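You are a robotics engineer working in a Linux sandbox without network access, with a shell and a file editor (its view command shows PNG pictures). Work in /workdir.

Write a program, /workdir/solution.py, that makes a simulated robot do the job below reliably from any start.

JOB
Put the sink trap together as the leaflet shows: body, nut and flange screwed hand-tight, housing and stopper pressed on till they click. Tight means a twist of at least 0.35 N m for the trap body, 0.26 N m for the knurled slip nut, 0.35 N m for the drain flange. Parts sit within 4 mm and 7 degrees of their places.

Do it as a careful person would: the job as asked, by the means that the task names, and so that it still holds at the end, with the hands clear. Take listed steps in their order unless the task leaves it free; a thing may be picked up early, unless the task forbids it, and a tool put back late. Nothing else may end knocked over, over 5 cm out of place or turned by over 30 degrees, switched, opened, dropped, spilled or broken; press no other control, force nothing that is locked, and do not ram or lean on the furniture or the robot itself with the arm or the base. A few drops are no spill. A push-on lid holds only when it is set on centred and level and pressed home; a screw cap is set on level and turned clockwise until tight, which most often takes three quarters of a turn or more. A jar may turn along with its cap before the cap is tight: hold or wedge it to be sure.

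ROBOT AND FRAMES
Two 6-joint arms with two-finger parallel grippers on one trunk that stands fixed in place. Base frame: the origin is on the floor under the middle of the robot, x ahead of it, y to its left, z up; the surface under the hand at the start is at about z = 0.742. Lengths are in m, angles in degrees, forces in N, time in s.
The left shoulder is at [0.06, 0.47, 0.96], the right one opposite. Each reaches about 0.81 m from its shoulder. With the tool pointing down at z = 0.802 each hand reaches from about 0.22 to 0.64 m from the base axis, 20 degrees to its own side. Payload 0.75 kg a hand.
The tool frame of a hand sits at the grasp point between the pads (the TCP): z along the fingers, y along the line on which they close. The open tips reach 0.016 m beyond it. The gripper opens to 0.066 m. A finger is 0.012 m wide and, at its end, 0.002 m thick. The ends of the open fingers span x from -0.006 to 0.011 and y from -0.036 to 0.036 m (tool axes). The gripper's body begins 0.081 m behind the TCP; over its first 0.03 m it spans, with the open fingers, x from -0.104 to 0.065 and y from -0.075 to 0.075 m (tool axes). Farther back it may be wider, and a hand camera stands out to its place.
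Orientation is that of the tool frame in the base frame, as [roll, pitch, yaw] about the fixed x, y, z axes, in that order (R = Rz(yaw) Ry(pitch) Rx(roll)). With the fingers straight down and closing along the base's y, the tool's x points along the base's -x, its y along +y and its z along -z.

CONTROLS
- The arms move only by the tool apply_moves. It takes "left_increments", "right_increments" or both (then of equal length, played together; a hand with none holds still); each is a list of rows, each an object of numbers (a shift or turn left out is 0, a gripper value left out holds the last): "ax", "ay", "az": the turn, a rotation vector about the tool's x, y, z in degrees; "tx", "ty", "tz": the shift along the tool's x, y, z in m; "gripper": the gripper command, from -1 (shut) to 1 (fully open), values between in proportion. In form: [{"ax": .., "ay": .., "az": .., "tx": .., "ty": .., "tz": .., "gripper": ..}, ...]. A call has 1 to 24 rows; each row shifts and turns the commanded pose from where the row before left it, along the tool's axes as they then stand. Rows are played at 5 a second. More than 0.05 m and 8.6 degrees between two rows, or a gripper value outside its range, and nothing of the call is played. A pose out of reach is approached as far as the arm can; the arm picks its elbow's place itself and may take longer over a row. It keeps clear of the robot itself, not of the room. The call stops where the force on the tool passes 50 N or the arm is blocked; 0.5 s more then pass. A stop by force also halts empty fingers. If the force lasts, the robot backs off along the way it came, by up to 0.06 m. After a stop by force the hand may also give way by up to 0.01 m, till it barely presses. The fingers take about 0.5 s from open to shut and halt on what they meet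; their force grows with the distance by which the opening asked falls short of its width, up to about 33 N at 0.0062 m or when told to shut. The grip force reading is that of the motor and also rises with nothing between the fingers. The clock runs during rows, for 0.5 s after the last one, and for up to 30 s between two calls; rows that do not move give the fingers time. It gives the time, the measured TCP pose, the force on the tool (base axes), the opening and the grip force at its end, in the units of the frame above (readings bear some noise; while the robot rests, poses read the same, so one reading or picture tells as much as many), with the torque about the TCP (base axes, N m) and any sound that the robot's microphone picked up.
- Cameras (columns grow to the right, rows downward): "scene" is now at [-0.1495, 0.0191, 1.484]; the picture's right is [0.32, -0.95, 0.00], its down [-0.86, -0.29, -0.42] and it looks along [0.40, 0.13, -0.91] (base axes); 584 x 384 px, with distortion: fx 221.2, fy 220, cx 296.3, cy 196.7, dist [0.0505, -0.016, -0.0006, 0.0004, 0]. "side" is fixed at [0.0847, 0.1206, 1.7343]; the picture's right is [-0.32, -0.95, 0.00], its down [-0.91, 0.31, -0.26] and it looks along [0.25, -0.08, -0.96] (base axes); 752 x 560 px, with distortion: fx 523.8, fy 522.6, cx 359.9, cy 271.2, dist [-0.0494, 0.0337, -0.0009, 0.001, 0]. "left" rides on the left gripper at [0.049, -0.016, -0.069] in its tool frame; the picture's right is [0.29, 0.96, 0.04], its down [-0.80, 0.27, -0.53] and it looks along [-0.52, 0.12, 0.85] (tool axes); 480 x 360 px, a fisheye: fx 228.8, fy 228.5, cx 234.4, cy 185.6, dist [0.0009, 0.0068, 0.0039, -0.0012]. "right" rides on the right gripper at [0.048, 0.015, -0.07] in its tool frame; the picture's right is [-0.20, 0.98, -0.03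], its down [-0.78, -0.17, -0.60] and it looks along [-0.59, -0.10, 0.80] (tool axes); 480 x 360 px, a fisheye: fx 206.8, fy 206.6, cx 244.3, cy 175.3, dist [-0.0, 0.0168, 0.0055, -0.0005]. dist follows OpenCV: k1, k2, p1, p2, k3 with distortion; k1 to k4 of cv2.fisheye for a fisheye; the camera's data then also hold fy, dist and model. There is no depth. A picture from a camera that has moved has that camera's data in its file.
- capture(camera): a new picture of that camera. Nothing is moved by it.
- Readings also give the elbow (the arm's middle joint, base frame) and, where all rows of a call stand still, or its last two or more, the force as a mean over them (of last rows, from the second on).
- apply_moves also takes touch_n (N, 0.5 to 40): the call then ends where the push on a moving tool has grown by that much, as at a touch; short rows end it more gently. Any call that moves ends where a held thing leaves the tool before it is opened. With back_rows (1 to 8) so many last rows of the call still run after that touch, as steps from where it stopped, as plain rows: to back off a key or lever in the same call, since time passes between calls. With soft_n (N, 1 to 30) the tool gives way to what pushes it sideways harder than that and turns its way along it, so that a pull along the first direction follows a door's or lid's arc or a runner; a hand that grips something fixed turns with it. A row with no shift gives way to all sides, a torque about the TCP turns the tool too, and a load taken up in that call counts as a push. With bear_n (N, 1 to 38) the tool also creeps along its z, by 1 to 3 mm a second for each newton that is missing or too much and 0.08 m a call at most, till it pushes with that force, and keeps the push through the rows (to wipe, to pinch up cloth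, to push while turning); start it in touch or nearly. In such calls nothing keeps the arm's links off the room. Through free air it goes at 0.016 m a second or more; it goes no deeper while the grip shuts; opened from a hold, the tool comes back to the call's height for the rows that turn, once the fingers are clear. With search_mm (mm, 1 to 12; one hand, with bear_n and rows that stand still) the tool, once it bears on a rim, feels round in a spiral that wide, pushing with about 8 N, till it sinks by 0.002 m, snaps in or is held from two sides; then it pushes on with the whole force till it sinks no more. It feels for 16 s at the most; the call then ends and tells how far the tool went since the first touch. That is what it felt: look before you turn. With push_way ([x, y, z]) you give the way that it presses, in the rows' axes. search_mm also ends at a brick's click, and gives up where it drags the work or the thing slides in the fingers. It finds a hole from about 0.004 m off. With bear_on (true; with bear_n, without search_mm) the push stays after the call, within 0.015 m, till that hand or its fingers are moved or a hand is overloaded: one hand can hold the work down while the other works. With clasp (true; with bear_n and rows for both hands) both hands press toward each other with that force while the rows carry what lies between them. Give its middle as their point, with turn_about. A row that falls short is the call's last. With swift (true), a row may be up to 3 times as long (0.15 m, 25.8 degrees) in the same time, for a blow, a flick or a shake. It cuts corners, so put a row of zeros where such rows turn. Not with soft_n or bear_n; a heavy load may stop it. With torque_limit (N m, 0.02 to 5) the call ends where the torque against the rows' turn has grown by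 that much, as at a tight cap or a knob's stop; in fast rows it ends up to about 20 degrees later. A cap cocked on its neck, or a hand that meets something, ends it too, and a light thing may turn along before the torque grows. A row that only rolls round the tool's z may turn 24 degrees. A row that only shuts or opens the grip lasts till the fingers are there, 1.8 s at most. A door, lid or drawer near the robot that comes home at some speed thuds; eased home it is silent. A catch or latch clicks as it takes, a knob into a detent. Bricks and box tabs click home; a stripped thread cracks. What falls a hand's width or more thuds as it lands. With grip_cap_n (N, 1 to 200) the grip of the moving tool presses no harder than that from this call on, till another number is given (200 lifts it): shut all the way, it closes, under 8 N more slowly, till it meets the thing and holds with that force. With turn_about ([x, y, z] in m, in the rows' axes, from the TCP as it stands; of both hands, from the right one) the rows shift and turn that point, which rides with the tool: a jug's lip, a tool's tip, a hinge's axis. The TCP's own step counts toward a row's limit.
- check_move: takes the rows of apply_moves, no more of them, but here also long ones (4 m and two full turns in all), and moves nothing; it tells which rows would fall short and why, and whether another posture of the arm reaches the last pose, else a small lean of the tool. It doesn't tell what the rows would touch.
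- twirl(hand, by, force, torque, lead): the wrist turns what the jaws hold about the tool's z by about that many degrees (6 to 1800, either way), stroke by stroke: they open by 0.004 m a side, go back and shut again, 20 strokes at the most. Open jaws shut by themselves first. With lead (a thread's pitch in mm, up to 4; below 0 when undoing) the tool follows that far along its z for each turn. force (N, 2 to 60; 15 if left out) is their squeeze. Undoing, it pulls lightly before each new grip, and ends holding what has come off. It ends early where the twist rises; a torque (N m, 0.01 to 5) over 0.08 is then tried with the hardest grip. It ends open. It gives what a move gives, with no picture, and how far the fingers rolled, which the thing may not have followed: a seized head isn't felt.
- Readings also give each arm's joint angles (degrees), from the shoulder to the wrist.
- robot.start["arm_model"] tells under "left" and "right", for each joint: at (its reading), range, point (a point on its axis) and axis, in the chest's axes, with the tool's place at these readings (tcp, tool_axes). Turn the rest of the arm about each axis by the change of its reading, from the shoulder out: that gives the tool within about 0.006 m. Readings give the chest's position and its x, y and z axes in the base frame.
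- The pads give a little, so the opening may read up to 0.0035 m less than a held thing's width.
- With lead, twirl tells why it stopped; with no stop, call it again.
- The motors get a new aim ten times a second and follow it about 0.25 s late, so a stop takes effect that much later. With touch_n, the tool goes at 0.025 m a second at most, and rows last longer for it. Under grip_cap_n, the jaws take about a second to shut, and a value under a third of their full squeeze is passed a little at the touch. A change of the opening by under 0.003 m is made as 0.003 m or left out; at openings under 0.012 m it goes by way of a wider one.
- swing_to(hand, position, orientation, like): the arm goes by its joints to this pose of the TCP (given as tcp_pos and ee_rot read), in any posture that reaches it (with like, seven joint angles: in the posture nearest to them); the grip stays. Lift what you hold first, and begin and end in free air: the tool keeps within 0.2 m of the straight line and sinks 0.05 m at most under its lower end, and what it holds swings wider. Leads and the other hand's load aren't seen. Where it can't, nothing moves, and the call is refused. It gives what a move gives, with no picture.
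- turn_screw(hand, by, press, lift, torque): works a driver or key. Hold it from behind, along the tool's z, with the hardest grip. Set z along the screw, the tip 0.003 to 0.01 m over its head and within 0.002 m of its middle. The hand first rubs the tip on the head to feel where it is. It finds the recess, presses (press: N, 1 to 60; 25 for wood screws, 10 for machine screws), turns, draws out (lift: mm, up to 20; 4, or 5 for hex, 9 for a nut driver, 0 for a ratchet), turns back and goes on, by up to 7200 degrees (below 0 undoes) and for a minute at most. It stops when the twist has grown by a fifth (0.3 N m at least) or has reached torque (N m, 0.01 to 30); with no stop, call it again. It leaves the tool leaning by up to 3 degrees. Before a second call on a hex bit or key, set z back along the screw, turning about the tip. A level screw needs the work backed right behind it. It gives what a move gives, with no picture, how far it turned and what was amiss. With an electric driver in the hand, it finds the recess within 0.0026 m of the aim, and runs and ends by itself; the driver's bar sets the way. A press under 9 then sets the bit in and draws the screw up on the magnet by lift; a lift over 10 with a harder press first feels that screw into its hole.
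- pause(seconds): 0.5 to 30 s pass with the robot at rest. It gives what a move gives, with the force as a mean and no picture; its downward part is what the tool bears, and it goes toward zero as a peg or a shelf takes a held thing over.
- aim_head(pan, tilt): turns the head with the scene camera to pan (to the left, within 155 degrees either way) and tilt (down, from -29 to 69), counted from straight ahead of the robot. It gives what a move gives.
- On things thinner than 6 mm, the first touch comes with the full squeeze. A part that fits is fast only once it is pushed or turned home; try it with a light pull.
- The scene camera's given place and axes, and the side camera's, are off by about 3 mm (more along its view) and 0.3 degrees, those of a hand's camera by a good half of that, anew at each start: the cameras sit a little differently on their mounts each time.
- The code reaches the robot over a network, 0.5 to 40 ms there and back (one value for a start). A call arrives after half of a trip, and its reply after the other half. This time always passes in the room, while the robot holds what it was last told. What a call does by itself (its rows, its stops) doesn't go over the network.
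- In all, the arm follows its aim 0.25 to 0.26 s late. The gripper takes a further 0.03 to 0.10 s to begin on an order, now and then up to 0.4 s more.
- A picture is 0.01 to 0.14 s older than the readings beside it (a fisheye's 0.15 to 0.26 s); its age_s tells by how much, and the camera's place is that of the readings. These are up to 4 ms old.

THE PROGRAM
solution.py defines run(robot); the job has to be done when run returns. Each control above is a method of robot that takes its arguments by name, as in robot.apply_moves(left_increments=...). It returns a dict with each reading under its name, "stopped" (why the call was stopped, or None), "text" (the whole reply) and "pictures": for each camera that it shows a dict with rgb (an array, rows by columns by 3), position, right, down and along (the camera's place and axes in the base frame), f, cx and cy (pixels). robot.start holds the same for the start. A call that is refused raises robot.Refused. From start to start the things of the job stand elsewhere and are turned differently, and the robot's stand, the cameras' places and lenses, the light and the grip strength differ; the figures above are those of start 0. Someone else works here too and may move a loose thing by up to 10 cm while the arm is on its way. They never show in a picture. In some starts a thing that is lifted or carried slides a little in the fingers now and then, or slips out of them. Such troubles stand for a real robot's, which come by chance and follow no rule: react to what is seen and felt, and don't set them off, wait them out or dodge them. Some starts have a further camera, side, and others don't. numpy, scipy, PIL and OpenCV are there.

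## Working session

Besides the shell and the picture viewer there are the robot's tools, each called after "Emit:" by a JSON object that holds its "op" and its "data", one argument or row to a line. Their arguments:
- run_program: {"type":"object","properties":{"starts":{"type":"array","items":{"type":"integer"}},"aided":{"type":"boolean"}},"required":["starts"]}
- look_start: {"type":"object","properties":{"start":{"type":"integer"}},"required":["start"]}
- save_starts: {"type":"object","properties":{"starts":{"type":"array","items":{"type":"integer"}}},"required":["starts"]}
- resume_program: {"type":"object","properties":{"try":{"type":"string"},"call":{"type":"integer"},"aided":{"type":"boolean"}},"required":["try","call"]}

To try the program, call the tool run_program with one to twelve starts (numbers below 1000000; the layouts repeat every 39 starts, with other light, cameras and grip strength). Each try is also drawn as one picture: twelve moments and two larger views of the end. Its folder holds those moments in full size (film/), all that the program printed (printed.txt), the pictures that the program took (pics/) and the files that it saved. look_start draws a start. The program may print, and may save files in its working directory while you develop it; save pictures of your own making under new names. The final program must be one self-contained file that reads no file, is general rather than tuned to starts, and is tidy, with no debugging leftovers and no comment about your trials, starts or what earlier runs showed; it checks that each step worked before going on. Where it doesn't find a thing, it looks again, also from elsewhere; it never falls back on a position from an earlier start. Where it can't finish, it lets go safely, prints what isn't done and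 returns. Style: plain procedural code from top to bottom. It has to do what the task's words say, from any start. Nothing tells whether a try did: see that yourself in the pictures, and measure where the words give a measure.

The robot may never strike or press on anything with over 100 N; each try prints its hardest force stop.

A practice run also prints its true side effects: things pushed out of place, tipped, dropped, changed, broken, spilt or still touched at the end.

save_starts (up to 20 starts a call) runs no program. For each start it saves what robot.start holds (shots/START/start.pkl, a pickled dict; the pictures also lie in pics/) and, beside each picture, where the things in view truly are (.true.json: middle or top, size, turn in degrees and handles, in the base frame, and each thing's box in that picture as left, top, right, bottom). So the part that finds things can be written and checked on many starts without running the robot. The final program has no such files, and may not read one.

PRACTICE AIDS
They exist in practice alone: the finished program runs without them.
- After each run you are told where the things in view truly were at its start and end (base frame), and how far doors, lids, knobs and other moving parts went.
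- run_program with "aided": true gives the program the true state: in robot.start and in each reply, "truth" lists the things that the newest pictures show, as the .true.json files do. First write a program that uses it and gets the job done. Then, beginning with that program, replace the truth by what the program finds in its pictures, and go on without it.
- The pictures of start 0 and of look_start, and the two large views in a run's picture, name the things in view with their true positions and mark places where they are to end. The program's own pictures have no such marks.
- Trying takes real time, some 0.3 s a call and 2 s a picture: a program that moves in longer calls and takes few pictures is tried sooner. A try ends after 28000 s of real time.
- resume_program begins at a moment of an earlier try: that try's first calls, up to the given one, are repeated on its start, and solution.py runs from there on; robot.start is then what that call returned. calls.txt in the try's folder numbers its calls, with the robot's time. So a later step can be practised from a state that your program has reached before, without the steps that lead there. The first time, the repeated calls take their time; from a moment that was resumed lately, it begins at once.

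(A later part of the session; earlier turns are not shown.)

View /workdir/tmp/m.png

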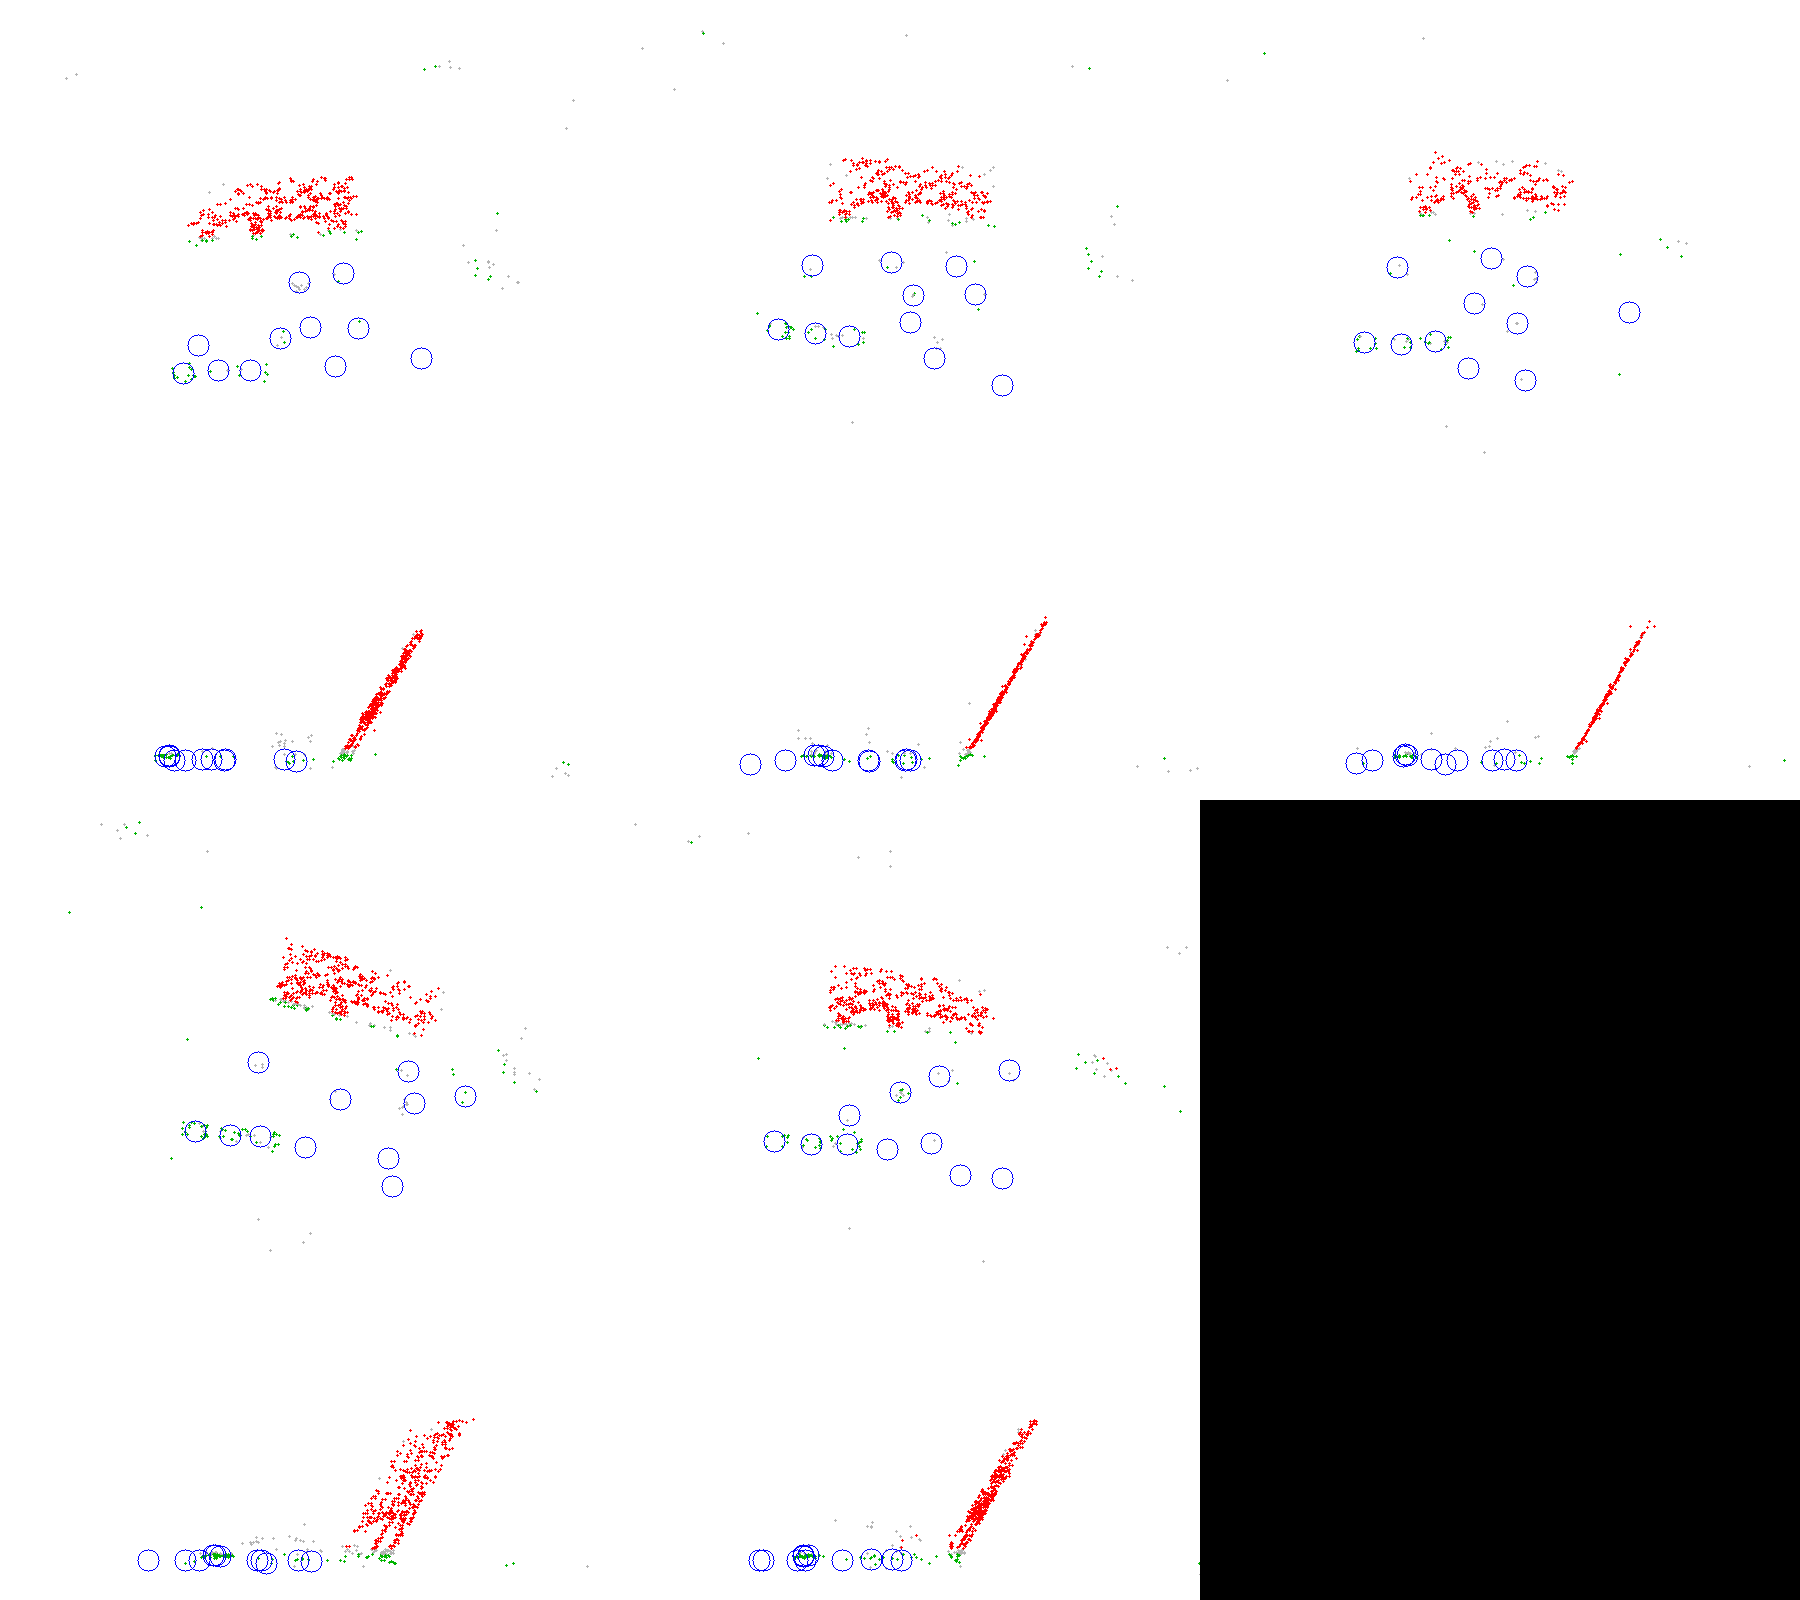

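```bash
cd /workdir && ls && wc -l src/*.py dev/*.py && cat build.sh py.sh && cat src/00_head.py src/10_math.py src/20_arm.py
```

```text
__pycache__
build.sh
dev
pics
py.sh
runs
shots
solution.py
src
start0
tmp
    14 src/00_head.py
    73 src/10_math.py
   199 src/20_arm.py
    58 src/30_cam.py
   152 src/35_calib.py
   197 src/40_parts.py
    31 src/50_survey.py
    12 src/55_find.py
   160 src/60_moves.py
   101 src/70_look.py
   142 src/75_grasp.py
   238 src/80_build.py
    36 dev/ba.py
    38 dev/cam.py
    21 dev/cmds.py
    68 dev/harn.py
    67 dev/harness.py
    54 dev/kin0.py
  1377 dev/lib.py
    27 dev/logger.py
    18 dev/looks.py
    13 dev/mont.py
    54 dev/off.py
    14 dev/plot.py
  3164 total
#!/bin/bash
# build.sh            -> final solution.py ; build.sh test.py -> solution.py with logger and a test's run()
cd /workdir
cat src/*.py > dev/lib.py; (echo "from lib import *"; cat dev/harness.py) > dev/harn.py
if [ -z "$1" ]; then cp dev/lib.py solution.py; else cat dev/lib.py dev/logger.py dev/harness.py "$@" > solution.py; fi
python3 -m py_compile solution.py
#!/bin/bash
PYTHONPATH=/workdir/dev:$PYTHONPATH python3 "$@"
"""Put the sink trap together with two soft arms and the cameras on their hands."""
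from types import SimpleNamespace as Record

import cv2
import numpy as np
from scipy import sparse
from scipy.optimize import linear_sum_assignment
from scipy.sparse.csgraph import connected_components
from scipy.spatial import KDTree
from scipy.spatial.transform import Rotation

MM = 0.001
DEG = np.pi / 180
UP = np.array([0.0, 0.0, 1.0])


# ---------------------------------------------------------------- poses

def unit(v):
    v = np.asarray(v, float)
    return v / (np.linalg.norm(v, axis=-1, keepdims=True) + 1e-12)


def length(v):
    return np.linalg.norm(v, axis=-1)


def turn(vector):
    return Rotation.from_rotvec(vector).as_matrix()


def turn_vector(matrix):
    return Rotation.from_matrix(matrix).as_rotvec()


def about(axis, angle):
    """Rotation about x (0), y (1) or z (2)."""
    i, j = (axis + 1) % 3, (axis + 2) % 3
    matrix = np.eye(3)
    matrix[i, i] = matrix[j, j] = np.cos(angle)
    matrix[j, i] = np.sin(angle)
    matrix[i, j] = -matrix[j, i]
    return matrix


def angle_between(a, b):
    return np.arctan2(length(np.cross(a, b)), np.dot(a, b))


def turn_onto(a, b):
    """The shortest rotation that takes direction a to direction b."""
    return turn(unit(np.cross(a, b)) * angle_between(a, b))


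def wrap(angle):
    return (angle + np.pi) % (2 * np.pi) - np.pi


def heading(angle):
    return np.array([np.cos(angle), np.sin(angle), 0.0])


def pose(rotation, position):
    matrix = np.eye(4)
    matrix[:3, :3], matrix[:3, 3] = rotation, position
    return matrix


def inverse(frame):
    return pose(frame[:3, :3].T, -frame[:3, :3].T @ frame[:3, 3])


def apply(frame, points):
    return np.asarray(points) @ frame[:3, :3].T + frame[:3, 3]


def shifted(frame, shift):
    return pose(frame[:3, :3], frame[:3, 3] + shift)


def swung(frame, rotation, centre):
    """The frame after a rotation about a point."""
    return pose(rotation, centre - rotation @ centre) @ frame


def cross_matrix(v):
    return np.cross(np.eye(3), v[..., None, :])


# ---------------------------------------------------------------- arms

TOOL_IN_LINK = np.array([[0.0, 0, 1], [0, 1, 0], [-1, 0, 0]])
OPEN = 66 * MM
STIFFNESS = np.array([43, 200, 200, 78, 37, 10.4])


def make_arm(start, name):
    """Link lengths from the robot's own model; joint angles are counted right-handed on both arms."""
    model = start["arm_model"][name]
    point = np.array(model["point"])
    upper = point[3] - point[1]
    mirror = np.sign(model["axis"][0][2])
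    return Record(
        name=name, shoulder=point[1] + start["chest position"], upper=length(upper),
        crank=angle_between(UP, upper) - model["at"][1] * DEG, fore=length(point[5] - point[3]),
        hand=length(model["tcp"] - point[5]), sign=np.array([mirror, 1, 1, mirror, 1, mirror]),
        limits=np.delete(model["range"], 2, 0) * DEG, mount=None, lens=None, errors=np.zeros(15),
        read=None, aim=None, gap=OPEN, force=None, moment=None, holds=None,
        side=np.zeros(6), bias=np.zeros(6), play=np.zeros(6))


def chain(arm, q):
    """Tool pose, joint axes and points on them, for true joint angles."""
    waist = about(2, q[0])
    elbow = arm.shoulder + arm.upper * (waist @ about(1, q[1] + arm.crank))[:, 2]
    fore = waist @ about(1, q[1] + q[2] - np.pi / 2) @ about(0, q[3])
    wrist = elbow + arm.fore * fore[:, 0]
    link = fore @ about(1, q[4]) @ about(0, q[5])
    axes = np.array([UP, waist[:, 1], waist[:, 1], fore[:, 0], fore[:, 1], link[:, 0]])
    points = np.array([arm.shoulder, arm.shoulder, elbow, wrist, wrist, wrist])
    return pose(link @ TOOL_IN_LINK, wrist + arm.hand * link[:, 0]), axes, points


def jacobian(arm, q, point):
    """Shift of a point that rides on the tool, and the tool's turn, for each joint."""
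    _, axes, points = chain(arm, q)
    return np.vstack([np.cross(axes, point - points).T, axes.T])


def solve(arm, tool, near=None, margin=True):
    """True joint angles for a tool pose, or None where the arm can't take it with room to spare."""
    reach = tool[:3, 3] - arm.hand * tool[:3, 2] - arm.shoulder
    span = length(reach)
    if not 0.15 < span < arm.upper + arm.fore - 0.008 * margin:
        return None
    waist = np.arctan2(reach[1], reach[0])
    slope = np.arccos(reach[2] / span)
    upper = slope - np.arccos((arm.upper ** 2 + span ** 2 - arm.fore ** 2) / (2 * arm.upper * span))
    fore = slope + np.arccos((arm.fore ** 2 + span ** 2 - arm.upper ** 2) / (2 * arm.fore * span))
    wrist = (about(2, waist) @ about(1, fore - np.pi / 2)).T @ tool[:3, :3] @ TOOL_IN_LINK.T
    options = []
    for flip in (1, -1):
        q = np.array([waist, upper - arm.crank, fore - upper + arm.crank,
                      np.arctan2(flip * wrist[1, 0], -flip * wrist[2, 0]),
                      flip * np.arccos(np.clip(wrist[0, 0], -1, 1)),
                      np.arctan2(flip * wrist[0, 1], flip * wrist[0, 2])])
        options.append((abs(q[3] - (0 if near is None else near[3])), flip, q))
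    q = min(options)[2]
    motor = q - arm.errors[:6]
    inside = np.all((motor > arm.limits[:, 0] + 3 * DEG) & (motor < arm.limits[:, 1] - 3 * DEG))
    return q if inside or not margin else None


def levers(arm, q):
    """How far the arm's weight hangs out from the shoulder, the elbow and the wrist."""
    hand = arm.hand * (np.sin(q[1] + q[2]) * np.cos(q[4]) + np.cos(q[1] + q[2]) * np.sin(q[4]) * np.cos(q[3]))
    fore = arm.fore * np.sin(q[1] + q[2]) + 0.35 * hand
    return np.array([0, 1.6 * arm.upper * np.sin(q[1] + arm.crank) + fore, fore, 0, hand, 0])


def joint_errors(arm, q):
    """Matrix from the joints' zero errors and the links' bending to true minus read angles."""
    return np.hstack([np.eye(6), np.diag(levers(arm, q))[:, [1, 2, 4]]])


def true_angles(arm, read=None):
    read = arm.read if read is None else read
    return read + joint_errors(arm, read) @ arm.errors[:9]


def tool_pose(arm, read=None):
    return chain(arm, true_angles(arm, read))[0]


def read_pose(reply, name):
    return pose(Rotation.from_euler("xyz", reply[name + "_ee_rot"], degrees=True).as_matrix(),
                reply[name + "_tcp_pos"])


def take_readings(job, reply):
    """Keep what a reply tells. The tool's position sharpens the coarser joint readings."""
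    job.reply = reply
    job.heard += str(reply.get("heard") or "")
    for arm in job.arms:
        q = np.delete(reply[arm.name + "_joint angles"], 2) * DEG * arm.sign
        tool, told = chain(arm, q)[0], read_pose(reply, arm.name)
        weight = np.repeat([15.0, 1.0], 3)
        miss = np.r_[told[:3, 3] - tool[:3, 3], turn_vector(told[:3, :3] @ tool[:3, :3].T)] * weight
        slope = jacobian(arm, q, tool[:3, 3]) * weight[:, None]
        arm.read = q + np.linalg.solve(slope.T @ slope + np.eye(6), slope.T @ miss)
        arm.gap = reply[arm.name + "_finger_gap"]
        arm.force = np.array(reply.get(arm.name + "_mean force", reply[arm.name + "_wrist_force"]))
        arm.moment = np.array(reply[arm.name + "_moment"])
    return reply


def friction(arm, q):
    """How far a motor's aim gets ahead before the joint moves."""
    return (np.array([0.12, 0, 0.3, 0.1, 0.12, 0.2]) + levers(arm, q) * [0, 1.3, 0, 0, 0, 0]) * DEG + arm.play


def lead(arm, q):
    """How far the motors' aim must lie beyond the true angles q, against sag and friction."""
    sag = levers(arm, q) * [0, 1.8, 1.8, 0, 1.0, 0] * DEG
    return arm.side * friction(arm, q) - sag + arm.bias - joint_errors(arm, q) @ arm.errors[:9]


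def rows_between(arm, first, last):
    """Rows that take the commanded pose from one set of motor aims to the next."""
    step = inverse(chain(arm, first)[0]) @ chain(arm, last)[0]
    spin = turn_vector(step[:3, :3]) / DEG
    if length(step[:3, 3]) > 0.048 or length(spin) > 8.5:
        middle = (first + last) / 2
        return rows_between(arm, first, middle) + rows_between(arm, middle, last)
    return [dict(zip(("tx", "ty", "tz", "ax", "ay", "az"), np.r_[step[:3, 3], spin].tolist()))]


def learn_lag(arm, goal):
    """Adapt the sag and friction figures to where a free move has ended."""
    miss = np.clip(goal - true_angles(arm), -DEG, DEG) * (abs(arm.side) > 0.99)
    arm.bias += 0.4 * miss
    arm.play = np.clip(arm.play + 0.15 * miss * arm.side, -0.1 * DEG * np.array([1, 4, 3, 1, 1, 1]), 0.6 * DEG)


def play(job, arm, rows, **options):
    """Play rows. A stop leaves the motors' aim where the arm has got to."""
    for k in range(0, len(rows), 24):
        reply = take_readings(job, job.robot.apply_moves(**{arm.name + "_increments": rows[k:k + 24]}, **options))
        if reply["stopped"]:
            arm.aim = arm.read
            raise RuntimeError("the %s arm was stopped: %s" % (arm.name, reply["stopped"]))


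def drive(job, arm, aims, rest=0):
    """Take the motors through a list of aims."""
    rows = [row for one, two in zip([arm.aim] + aims, aims) for row in rows_between(arm, one, two)]
    play(job, arm, rows + [{"tz": 0.0}] * rest)
    arm.aim = aims[-1]


def roll(job, arm, angle, pace):
    """Turn the hand about its own axis, by at most pace a row."""
    count = int(abs(angle) / pace) + 1
    play(job, arm, [{"az": float(angle / DEG / count)}] * count)
    arm.aim = arm.aim + angle * np.eye(6)[5]


def follow(job, arm, path, free=True):
    """Run through true joint angles, one a row."""
    aims, before = [], true_angles(arm)
    for q in path:
        arm.side = np.clip(arm.side + (q - before) / (0.08 * DEG), -1, 1)
        aims.append(q + lead(arm, q))
        before = q
    drive(job, arm, aims, rest=1)
    if free:
        learn_lag(arm, before)


def creep(job, arm, point, ahead, aside):
    """Move a point that rides on the tool ahead, and aside as far as neither shoulder nor elbow has to turn
    back. The commanded orientation stays as it is, since small turns are carried out in jerks."""
    q = true_angles(arm)
    slope = jacobian(arm, q, point)
    if abs(aside @ unit(slope[:3, 0])) > 0.15 * MM:
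        side = np.sign(aside @ slope[:3, 0])
        aside = aside + 0.8 * (side - arm.side[0]) * friction(arm, q)[0] * slope[:3, 0]
        arm.side[0] = side
    along, across = np.linalg.solve(slope, np.c_[np.r_[ahead, 0, 0, 0], np.r_[aside, 0, 0, 0]]).T
    across[[1, 2, 4]] /= max(1, *(-across * arm.side / np.maximum(along * arm.side, 1e-9))[1:3])
    drive(job, arm, [solve(arm, shifted(chain(arm, arm.aim)[0], slope[:3] @ (along + across)), arm.aim, margin=False)])


def swing(job, arm, q):
    """Go to joint angles by the robot's own joint move; this also makes the motors' aim known."""
    arm.side = np.clip(arm.side + (q - true_angles(arm)) / (0.08 * DEG), -1, 1)
    aim = q + lead(arm, q)
    tool = chain(arm, aim)[0]
    take_readings(job, job.robot.swing_to(
        hand=arm.name, position=tool[:3, 3].tolist(), like=np.insert(aim * arm.sign / DEG, 2, 0).tolist(),
        orientation=Rotation.from_matrix(tool[:3, :3]).as_euler("xyz", degrees=True).tolist()))
    arm.aim = aim


def set_fingers(job, arm, gap):
    play(job, arm, [{"gripper": float(np.clip(2 * gap / OPEN - 1, -1, 1))}])
```

```bash
cd /workdir && cat src/30_cam.py src/35_calib.py src/40_parts.py
```

```text
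# ---------------------------------------------------------------- cameras

def snap(job, arm):
    """Take a picture with a hand's camera and keep the readings that go with it."""
    lens = job.robot.capture(camera=arm.name)["pictures"][arm.name]
    told = pose(Rotation.from_matrix(np.array([lens["right"], lens["down"], lens["along"]]).T).as_matrix(),
                lens["position"])
    arm.lens = lens
    if arm.mount is None:
        arm.mount = inverse(chain(arm, arm.read)[0]) @ told
    return Record(arm=arm, lens=lens, rgb=np.ascontiguousarray(lens["rgb"], np.uint8), gap=arm.gap,
                  reads={each.name: each.read.copy() for each in job.arms}, smooth=None, clear=None, maps={})


def camera_in_tool(arm):
    return pose(turn(arm.errors[12:]) @ arm.mount[:3, :3], arm.mount[:3, 3] + arm.errors[9:12])


def camera_pose(shot):
    return tool_pose(shot.arm, shot.reads[shot.arm.name]) @ camera_in_tool(shot.arm)


def to_pixels(lens, points):
    """Fisheye projection of points given in the camera's frame."""
    across = np.hypot(points[..., 0], points[..., 1]) + 1e-12
    angle = np.arctan2(across, points[..., 2])
    bent = angle * np.polyval(np.r_[lens["dist"][3::-1], 1], np.minimum(angle, 1.5) ** 2)
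    return points[..., :2] * (bent / across)[..., None] * [lens["f"], lens["fy"]] + [lens["cx"], lens["cy"]]


def to_rays(lens, pixels):
    flat = (np.asarray(pixels, float) - [lens["cx"], lens["cy"]]) / [lens["f"], lens["fy"]]
    bent = angle = length(flat)[..., None]
    for _ in range(8):
        angle = bent / np.polyval(np.r_[lens["dist"][3::-1], 1], np.minimum(angle, 1.5) ** 2)
    return np.concatenate([unit(flat) * np.sin(angle), np.cos(angle)], -1)


def project(shot, points):
    return to_pixels(shot.lens, apply(inverse(camera_pose(shot)), points))


def sample(image, pixels):
    """Image values at an array of pixel positions; zero outside the picture."""
    flat = pixels.reshape(-1, 2).astype(np.float32)
    grid = np.resize(flat, (len(flat) // 1024 + 1, 1024, 2))
    values = cv2.remap(image, grid, None, cv2.INTER_LINEAR)
    return values.reshape((-1,) + image.shape[2:])[:len(flat)].reshape(pixels.shape[:-1] + image.shape[2:])


def gaze_pose(arm, eye, target, ahead):
    """Tool pose that puts the camera at eye, with the target seen just past the fingertips."""
    camera = camera_in_tool(arm)[:3, 3]
    sight = unit([0.022, 0, 0.016] - camera)
    rotation = Rotation.align_vectors([unit(target - eye), ahead], [sight, [-1, 0, 0]], [np.inf, 1])[0].as_matrix()
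    return pose(rotation, eye - rotation @ camera)


# ---------------------------------------------------------------- finding the arms' errors

PIXEL = 1 / 215.0
READ_NOISE = 0.03 * DEG
ERROR_SPREAD = np.r_[np.array([1.5, 1, 1, 3, 3, 3, 0.6, 0.8, 0.8]) * DEG, [2 * MM] * 3, [0.2 * DEG] * 3]


def finger_hulls(gap):
    """Corners of the convex pieces that make up both fingers, in the tool's frame."""
    levels = np.array([(17, -1, 10, 3), (0, -9, 14, 9), (-56, -34, 28, 30), (-80, -34, 28, 36)]) * MM
    return [np.array([[x, side * (gap / 2 + y), z] for z, low, high, thick in levels[k:k + 2]
                      for x in (low, high) for y in (0, thick)]) for side in (-1, 1) for k in range(3)]


def paint_hull(mask, pixels):
    cv2.fillConvexPoly(mask, cv2.convexHull(np.round(pixels).astype(np.int32)), 0)


def clear_view(shot):
    """Mask of the picture without the fingers and the lens's dark rim."""
    if shot.clear is None:
        mask = np.zeros(shot.lens["rgb"].shape[:2], np.uint8)
        centre = np.array([shot.lens["cx"], shot.lens["cy"]])
        rim = to_pixels(shot.lens, np.array([np.sin(58 * DEG), 0, np.cos(58 * DEG)])) - centre
        cv2.circle(mask, np.round(centre).astype(int).tolist(), int(rim[0]), 1, -1)
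        into_camera = inverse(camera_in_tool(shot.arm))
        for hull in finger_hulls(shot.gap):
            points = np.vstack([(hull[:, None] * k + hull * (1 - k)).reshape(-1, 3) for k in (0.25, 0.5)])
            paint_hull(mask, to_pixels(shot.lens, apply(into_camera, points)))
        shot.clear = cv2.erode(mask, np.ones((5, 5)), borderValue=0)
    return shot.clear


def camera_slopes(job, shots):
    """How each camera shifts and turns with both arms' errors and with each picture's reading noise."""
    slopes = np.zeros((len(shots), 6, 30 + 6 * len(shots)))
    for k, shot in enumerate(shots):
        arm, read, first = shot.arm, shot.reads[shot.arm.name], 15 * (shot.arm is job.arms[1])
        joints = jacobian(arm, true_angles(arm, read), camera_pose(shot)[:3, 3])
        slopes[k, :, first:first + 9] = joints @ joint_errors(arm, read)
        slopes[k, :, first + 9:first + 15] = np.kron(np.eye(2), tool_pose(arm, read)[:3, :3])
        slopes[k, :, 30 + 6 * k:36 + 6 * k] = joints
    return slopes


def correct_arms(job, shots, change):
    for k, arm in enumerate(job.arms):
        arm.errors = arm.errors + change[15 * k:15 * k + 15]
    for shot, noise in zip(shots, change[30:].reshape(-1, 6)):
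        shot.reads[shot.arm.name] += noise
        shot.clear = None


def match_features(shots):
    """Rays to distinct spots in all pictures, the picture of each, and the pairs that look alike."""
    sift = cv2.SIFT_create(1200, contrastThreshold=0.012, enable_precise_upscale=True)
    rays, looks, pairs = [], [], []
    for shot in shots:
        spots, look = sift.detectAndCompute(cv2.cvtColor(shot.rgb, cv2.COLOR_RGB2GRAY), clear_view(shot))
        fine = np.array([spot.size < 10 for spot in spots])
        rays.append(to_rays(shot.lens, [spot.pt for spot in spots])[fine])
        looks.append(np.sqrt(look / look.sum(1, keepdims=True))[fine])
    first = np.cumsum([0] + [len(r) for r in rays])
    for i in range(len(shots)):
        for j in range(i):
            unlike = 1 - looks[i] @ looks[j].T
            mine, theirs = np.arange(len(unlike)), unlike.argmin(1)
            best, second = np.partition(unlike, 1, axis=1)[:, :2].T
            good = (unlike.argmin(0)[theirs] == mine) & (best < 0.65 * second)
            pairs.append(np.c_[first[i] + mine[good], first[j] + theirs[good]])
    return np.vstack(rays), np.repeat(np.arange(len(shots)), np.diff(first)), np.vstack(pairs)


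def world_rays(shots, rays, picture):
    cameras = np.array([camera_pose(shot) for shot in shots])[picture]
    return cameras[:, :3, 3], np.einsum("nij,nj->ni", cameras[:, :3, :3], rays)


def make_rays_meet(job, shots, rays, picture, pairs):
    """First estimate of the arms' errors: matched rays have to cross. Returns the pairs that do."""
    one, two = pairs.T
    spread = np.tile(ERROR_SPREAD, 2)
    for tolerance in np.geomspace(12, 0.6, 24):
        eyes, ways = world_rays(shots, rays, picture)
        a, b, base = ways[one], ways[two], eyes[two] - eyes[one]
        size = PIXEL * np.sqrt(length(np.cross(base, a)) ** 2 + length(np.cross(base, b)) ** 2 + 1e-4)
        normal = np.cross(a, b)
        miss = (normal * base).sum(1) / size
        cameras = camera_slopes(job, shots)[:, :, :30]
        slope = (np.einsum("ni,nij->nj", np.c_[-normal, np.cross(a, np.cross(b, base))], cameras[picture[one]])
                 + np.einsum("ni,nij->nj", np.c_[normal, np.cross(b, np.cross(base, a))], cameras[picture[two]]))
        slope /= size[:, None]
        weight = 0.1 / (tolerance ** 2 + miss ** 2)
        errors = np.concatenate([arm.errors for arm in job.arms])
        correct_arms(job, [], -np.linalg.solve((slope.T * weight) @ slope + np.diag(spread ** -2),
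                                               slope.T @ (weight * miss) + errors / spread ** 2))
    return pairs[abs(miss) < 1.5]


def triangulate(eyes, ways, spot):
    """Where each spot's rays meet, each ray's miss in pixels, and how wide apart the spot's rays are."""
    across = np.eye(3) - ways[:, :, None] * ways[:, None, :]
    miss = np.zeros(len(spot))
    for _ in range(8):
        weighted = across / (1 + miss ** 2)[:, None, None]
        normal, pull = np.zeros((spot.max() + 1, 3, 3)), np.zeros((spot.max() + 1, 3, 1))
        np.add.at(normal, spot, weighted)
        np.add.at(pull, spot, weighted @ eyes[:, :, None])
        points = np.linalg.solve(normal + 1e-12 * np.eye(3), pull)[:, :, 0]
        miss = length(unit(points[spot] - eyes) - ways) / PIXEL
    values = abs(np.linalg.eigvalsh(normal)) + 1e-20
    return points, miss, np.sqrt(values[:, 0] / values[:, 2])


def calibrate(job, shots):
    """Bundle adjustment of the joints' and camera mounts' errors on spots that several pictures share."""
    rays, picture, pairs = match_features(shots)
    pairs = make_rays_meet(job, shots, rays, picture, pairs)
    links = sparse.coo_matrix((np.ones(len(pairs)), pairs.T), (len(rays),) * 2)
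    spot = connected_components(links, directed=False)[1]
    points, miss, width = triangulate(*world_rays(shots, rays, picture), spot)
    keep = (miss < 2.5) & (width[spot] > 0.03)
    keep &= np.bincount(spot, keep)[spot] >= 3
    rays, picture = rays[keep], picture[keep]
    used, spot = np.unique(spot[keep], return_inverse=True)
    points, rows = points[used], np.arange(len(rays) + 1)
    spread = np.r_[np.tile(ERROR_SPREAD, 2), np.full(6 * len(shots), READ_NOISE)]
    total = np.r_[job.arms[0].errors, job.arms[1].errors, np.zeros(6 * len(shots))]
    for _ in range(15):
        eyes, ways = world_rays(shots, rays, picture)
        seen, far = unit(points[spot] - eyes), length(points[spot] - eyes)
        miss = length(seen - ways) / PIXEL
        weight = (1 / PIXEL / np.sqrt(0.1 + miss ** 2))[:, None, None]
        by_point = (np.eye(3) - seen[:, :, None] * seen[:, None, :]) / far[:, None, None] * weight
        by_camera = np.concatenate([-by_point, cross_matrix(ways) * weight], 2)
        cameras = sparse.bsr_matrix((by_camera, picture, rows), (3 * len(rays), 6 * len(shots))).tocsr()
        spots = sparse.bsr_matrix((by_point, spot, rows), (3 * len(rays), 3 * len(points))).tocsr()
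        firmness = np.zeros((len(points), 3, 3)) + 10 * np.eye(3)
        np.add.at(firmness, spot, by_point.transpose(0, 2, 1) @ by_point)
        give = sparse.block_diag(np.linalg.inv(firmness)).tocsr()
        residual, coupling = ((seen - ways) * weight[:, 0]).ravel(), cameras.T @ spots
        slopes = camera_slopes(job, shots).reshape(6 * len(shots), -1)
        normal = slopes.T @ (cameras.T @ cameras - coupling @ give @ coupling.T).toarray() @ slopes
        pull = slopes.T @ (cameras.T @ residual - coupling @ (give @ (spots.T @ residual)))
        change = -np.linalg.solve(normal + np.diag(spread ** -2), pull + total / spread ** 2)
        points -= (give @ (spots.T @ residual + coupling.T @ (slopes @ change))).reshape(-1, 3)
        total += change
        correct_arms(job, shots, change)
    return Record(points=points, miss=np.median(miss), count=np.bincount(picture, miss < 0.7, len(shots)),
                  firmness=normal + np.diag(spread ** -2))


# ---------------------------------------------------------------- parts

# Each part is a stack of tubes, in mm at the nominal size:
# inner radius, outer radius, bottom, top, and the bevels of the top's inner and outer edge.
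SHAPES = {
    "cup": [(18.8, 27, 1, 40, 0, 0), (18.8, 22.5, 40, 52, 0.7, 0.8)],
    "strainer": [(14, 17.2, 0, 17.5, 0, 0), (0, 2.5, 17.5, 41.5, 0, 0), (0, 6.4, 41.5, 55.3, 0, 0)],
    "gasket": [(23.2, 27, 0, 3, 0, 0)],
    "body": [(16.5, 27, 0, 44, 0, 3.7), (16.5, 20, 44, 56, 0.7, 0.8)],
    "pipe": [(13, 16, 0, 75, 0.6, 0.6)],
    "washer": [(16.7, 19.5, 0, 6, 0, 0)],
    "nut": [(16.4, 24.8, 0, 18, 0, 1.1)],
    "housing": [(16.4, 20, 0, 16, 0, 0), (16.4, 26.7, 16, 33, 0, 0), (16.4, 19.7, 33, 39, 0.7, 0.7)],
    "seal": [(20.5, 27, 0, 7, 0, 0)],
    "flange": [(12.5, 16, 0, 13.5, 0, 0), (12.5, 29, 13.5, 21, 1, 1)],
    "stopper": [(0, 11.8, 0, 17, 0, 0), (0, 24, 17, 24, 0, 0.9)],
}
RINGS = ("gasket", "washer", "seal")
EDGE_STEPS = np.arange(-12, 12.1, 0.5)


def make_part(name, frame):
    """frame: the middle of the part's underside, in the base frame or, while a hand holds it, in the tool's."""
    return Record(name=name, shape=np.array(SHAPES[name]) * MM, frame=frame, hand=None)


def carrier_of(part, shot=None):
    return np.eye(4) if part.hand is None else tool_pose(part.hand, shot and shot.reads[part.hand.name])


def place_of(part, shot=None):
    return carrier_of(part, shot) @ part.frame


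def behind(tubes, points, eye):
    """Which of the points the tubes hide from the eye; all in the tubes' frame."""
    solids = np.vstack([tubes[:, :4] - tubes[:, 5:] * [0, 0, 0, 1], tubes[:, :4] + tubes[:, [4, 5, 5, 5]] * [1, -1, 0, 0]])
    inner, outer, low, high = (solids + np.array([1, -1, 1, -1]) * 0.15 * MM).T[:, :, None]
    way = eye - points + 1e-9
    ends = np.sort(np.clip([(low - points[:, 2]) / way[:, 2], (high - points[:, 2]) / way[:, 2]], 0, 1), 0)
    closest = np.clip(-(points * way)[:, :2].sum(1) / (way ** 2)[:, :2].sum(1), *ends)
    radius = length(points[:, :2] + np.array([*ends, closest])[..., None] * way[:, :2])
    return np.any((ends[1] > ends[0]) & (radius[2] < outer) & (radius.max(0) > inner), 0)


def rims(part):
    """Radius and height of the circular edges that show on a part, at the nominal size."""
    if part.name in RINGS:
        return np.array([(r, z) for r in part.shape[0, :2] for z in (0.5 * MM, part.shape[0, 3] - 0.4 * MM)])
    found = set()
    for inner, _, _, high, bevel, _ in part.shape[part.shape[:, 0] > 0][-1:]:
        found |= {(inner + bevel, high), (inner, high - bevel)}
    for _, outer, low, high, _, bevel in part.shape:
        found |= {(outer, low), (outer, high - bevel), (outer - bevel, high)}
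    return np.array(sorted(found))


def outline(job, part, eye, spacing):
    """Points on the rims and flanks that the eye sees, and the way the outline runs there."""
    tubes, points, ways = part.shape * job.scale, [], []
    for radius, z in rims(part) * job.scale:
        angle = np.linspace(0, 2 * np.pi, int(2 * np.pi * radius / spacing), endpoint=False)
        points.append(np.c_[radius * np.cos(angle), radius * np.sin(angle), z + 0 * angle])
        ways.append(np.c_[-np.sin(angle), np.cos(angle), 0 * angle])
    for _, outer, low, high, _, bevel in tubes[tubes[:, 1] < 0.7 * length(eye[:2])]:
        z = np.arange(low + spacing / 2, high - bevel, spacing)[:, None]
        for side in (-1, 1):
            points.append(outer * heading(np.arctan2(eye[1], eye[0]) + side * np.arccos(outer / length(eye[:2])))
                          + z * UP)
            ways.append(UP + 0 * z)
    points, ways = np.vstack(points), np.vstack(ways)
    seen = ~behind(tubes, points, eye)
    return points[seen], ways[seen]


def contrast(shot):
    """The picture, smoothed a little, on a scale on which its grain is about the same everywhere."""
    if shot.smooth is None:
        shot.smooth = cv2.GaussianBlur(np.sqrt(shot.rgb.astype(np.float32) + 20), (0, 0), 0.7)
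    return shot.smooth


def edge_map(shot, blur):
    """Which way the picture's edges run, as the cosine and sine of twice the angle; strong ones count no more."""
    if blur not in shot.maps:
        x, y = (cv2.Scharr(contrast(shot), cv2.CV_32F, k, 1 - k, scale=1 / 32) for k in (1, 0))
        power = (x * x + y * y).sum(2)
        level = 0.5 * power + cv2.GaussianBlur(power, (0, 0), 1.5) + 0.1
        field = np.dstack([(y * y - x * x).sum(2), -2 * (x * y).sum(2)]) * (clear_view(shot) / level)[..., None]
        shot.maps[blur] = cv2.GaussianBlur(field, (0, 0), blur)
    return shot.maps[blur]


def in_sight(job, shot, part, others, spacing):
    """The part's outline in the base frame, without what the fingers and other parts hide."""
    frame, eye = place_of(part, shot), camera_pose(shot)[:3, 3]
    points, ways = outline(job, part, apply(inverse(frame), eye), spacing)
    points = apply(frame, points)
    seen = sample(clear_view(shot), project(shot, points)) > 0
    for other in others:
        into = inverse(place_of(other, shot))
        apart = angle_between(-apply(into, eye), into[:3, :3] @ (frame[:3, 3] - eye))
        if other is not part and apart * length(apply(into, eye)) < 0.11:
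            seen &= ~behind(other.shape * job.scale, apply(into, points), apply(into, eye))
    return points[seen], ways[seen] @ frame[:3, :3].T


def edges_near(job, shot, part, others=(), spacing=2 * MM):
    """Follow a part's outline through a picture. Gives its points, how the picture's outline shifts
    crosswise when they move, and where and how strong the edges are that lie beside each."""
    points, ways = in_sight(job, shot, part, others, spacing)
    nudged = project(shot, points[:, None] + 0.1 * MM * np.eye(4, 3, -1))
    pixels, slope = nudged[:, 0], (nudged[:, 1:] - nudged[:, :1]) / (0.1 * MM)
    along = np.einsum("ni,nij->nj", ways, slope)
    across = unit(along)[:, ::-1] * [1, -1]
    grid = pixels[:, None] + across[:, None] * EDGE_STEPS[:, None]
    profile = sum(sample(contrast(shot), grid + k * spacing * along[:, None]) for k in (-0.33, 0, 0.33)) / 3
    step = length(profile[:, 2:] - profile[:, :-2])
    before, at, after = step[:, :-2], step[:, 1:-1], step[:, 2:]
    peak = (at > before) & (at >= after) & (sample(clear_view(shot), grid[:, 2:-2]) > 0)
    return Record(points=points, pixels=pixels, slope=np.einsum("nij,nj->ni", slope, across),
                  offset=EDGE_STEPS[2:-2] + peak * 0.25 * (after - before) / (abs(2 * at - before - after) + 1e-9),
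                  strength=peak * at ** 2 / (at ** 2 + 0.6 ** 2), span=np.minimum(length(along) * spacing, 4))


def likeness(edges, blur):
    """For each outline point: how well edges within blur pixels bear it out, and their mean offset."""
    weight = edges.strength * np.exp(-0.5 * (edges.offset / blur) ** 2)
    total = weight.sum(1)
    return np.minimum(total, 1), (weight * edges.offset).sum(1) / (total + 1e-9)


def try_shifts(job, shots, parts, others, shifts, blur=0.7, spacing=4 * MM):
    """How well the parts' outlines would lie on the pictures' edges after each of the shifts."""
    total, count = np.zeros(len(shifts)), 1
    for shot in shots:
        for part in parts:
            points, ways = in_sight(job, shot, part, others, spacing)
            along = unit(project(shot, points + 0.1 * MM * ways) - project(shot, points))
            wanted = np.c_[along[:, 0] ** 2 - along[:, 1] ** 2, 2 * along.prod(1)]
            carried = (place_of(part, shot) @ inverse(place_of(part, shots[0])))[:3, :3]
            found = sample(edge_map(shot, blur), project(shot, points + (shifts @ carried.T)[:, None]))
            total, count = total + np.einsum("nki,ki->n", found, wanted), count + len(points)
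    return total / count


def lattice(reach, step):
    """Shifts in even steps, up to a reach along x, y and z."""
    axes = [np.arange(-int(r / step), int(r / step) + 1) * step for r in reach]
    return np.stack(np.meshgrid(*axes, indexing="ij"), -1).reshape(-1, 3)


def move_parts(parts, move, shot=None):
    for part in parts:
        part.frame = inverse(carrier_of(part, shot)) @ move @ place_of(part, shot)


def rough_fit(job, shots, parts, others, wide, high):
    shifts = lattice((wide, wide, high), 1.2 * MM)
    move_parts(parts, pose(np.eye(3), shifts[try_shifts(job, shots, parts, others, shifts).argmax()]), shots[0])


def fit_parts(job, shots, parts, others=(), doubt=3 * MM, tilt=2 * DEG, size=1e-5, lift=9 * MM):
    """Shift and tilt parts that hang together until their outlines lie on the pictures' edges.
    Returns the share of the outline that is borne out."""
    start = place_of(parts[0], shots[0])
    spread = np.r_[3 * doubt, 3 * doubt, lift, tilt, tilt, size, np.full(3 * len(shots), 0.3 * MM)]
    total, score = np.zeros(len(spread)), 0.0
    for reach in np.geomspace(doubt, 0.15 * MM, 14):
        normal, pull, borne, whole = np.diag(spread ** -2), -total / spread ** 2, 0, 1e-9
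        frame = place_of(parts[0], shots[0])
        centre = apply(frame, parts[0].shape[-1, 3] * job.scale * UP)
        for k, shot in enumerate(shots):
            carried = place_of(parts[0], shot) @ inverse(frame)
            for part in parts:
                edges = edges_near(job, shot, part, [*parts, *others])
                slope = edges.slope @ carried[:3, :3]
                lever = apply(inverse(carried), edges.points) - centre
                rows = np.zeros((len(slope), len(spread)))
                rows[:, :6] = np.c_[slope, np.cross(lever, slope) @ start[:3, :2], (lever * slope).sum(1)]
                rows[:, 6 + 3 * k:9 + 3 * k] = slope * (part.hand is not shot.arm)
                edges.offset = edges.offset - (rows[:, 6:] @ total[6:])[:, None]
                blur = np.clip(reach * length(slope), 0.6, 5)
                weight, offset = likeness(edges, blur[:, None])
                borne, whole = borne + weight @ edges.span, whole + edges.span.sum()
                weight = 0.05 * weight * edges.span / blur ** 2
                normal += (rows.T * weight) @ rows
                pull += rows.T @ (weight * offset)
        change = np.linalg.solve(normal, pull) * 1.3
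        total += change
        job.scale *= 1 + change[5]
        move_parts(parts, shifted(swung(np.eye(4), turn(start[:3, :2] @ change[3:5]), centre),
                                  change[:3] + change[5] * (frame[:3, 3] - centre)), shots[0])
        score = borne / whole
    return score
```

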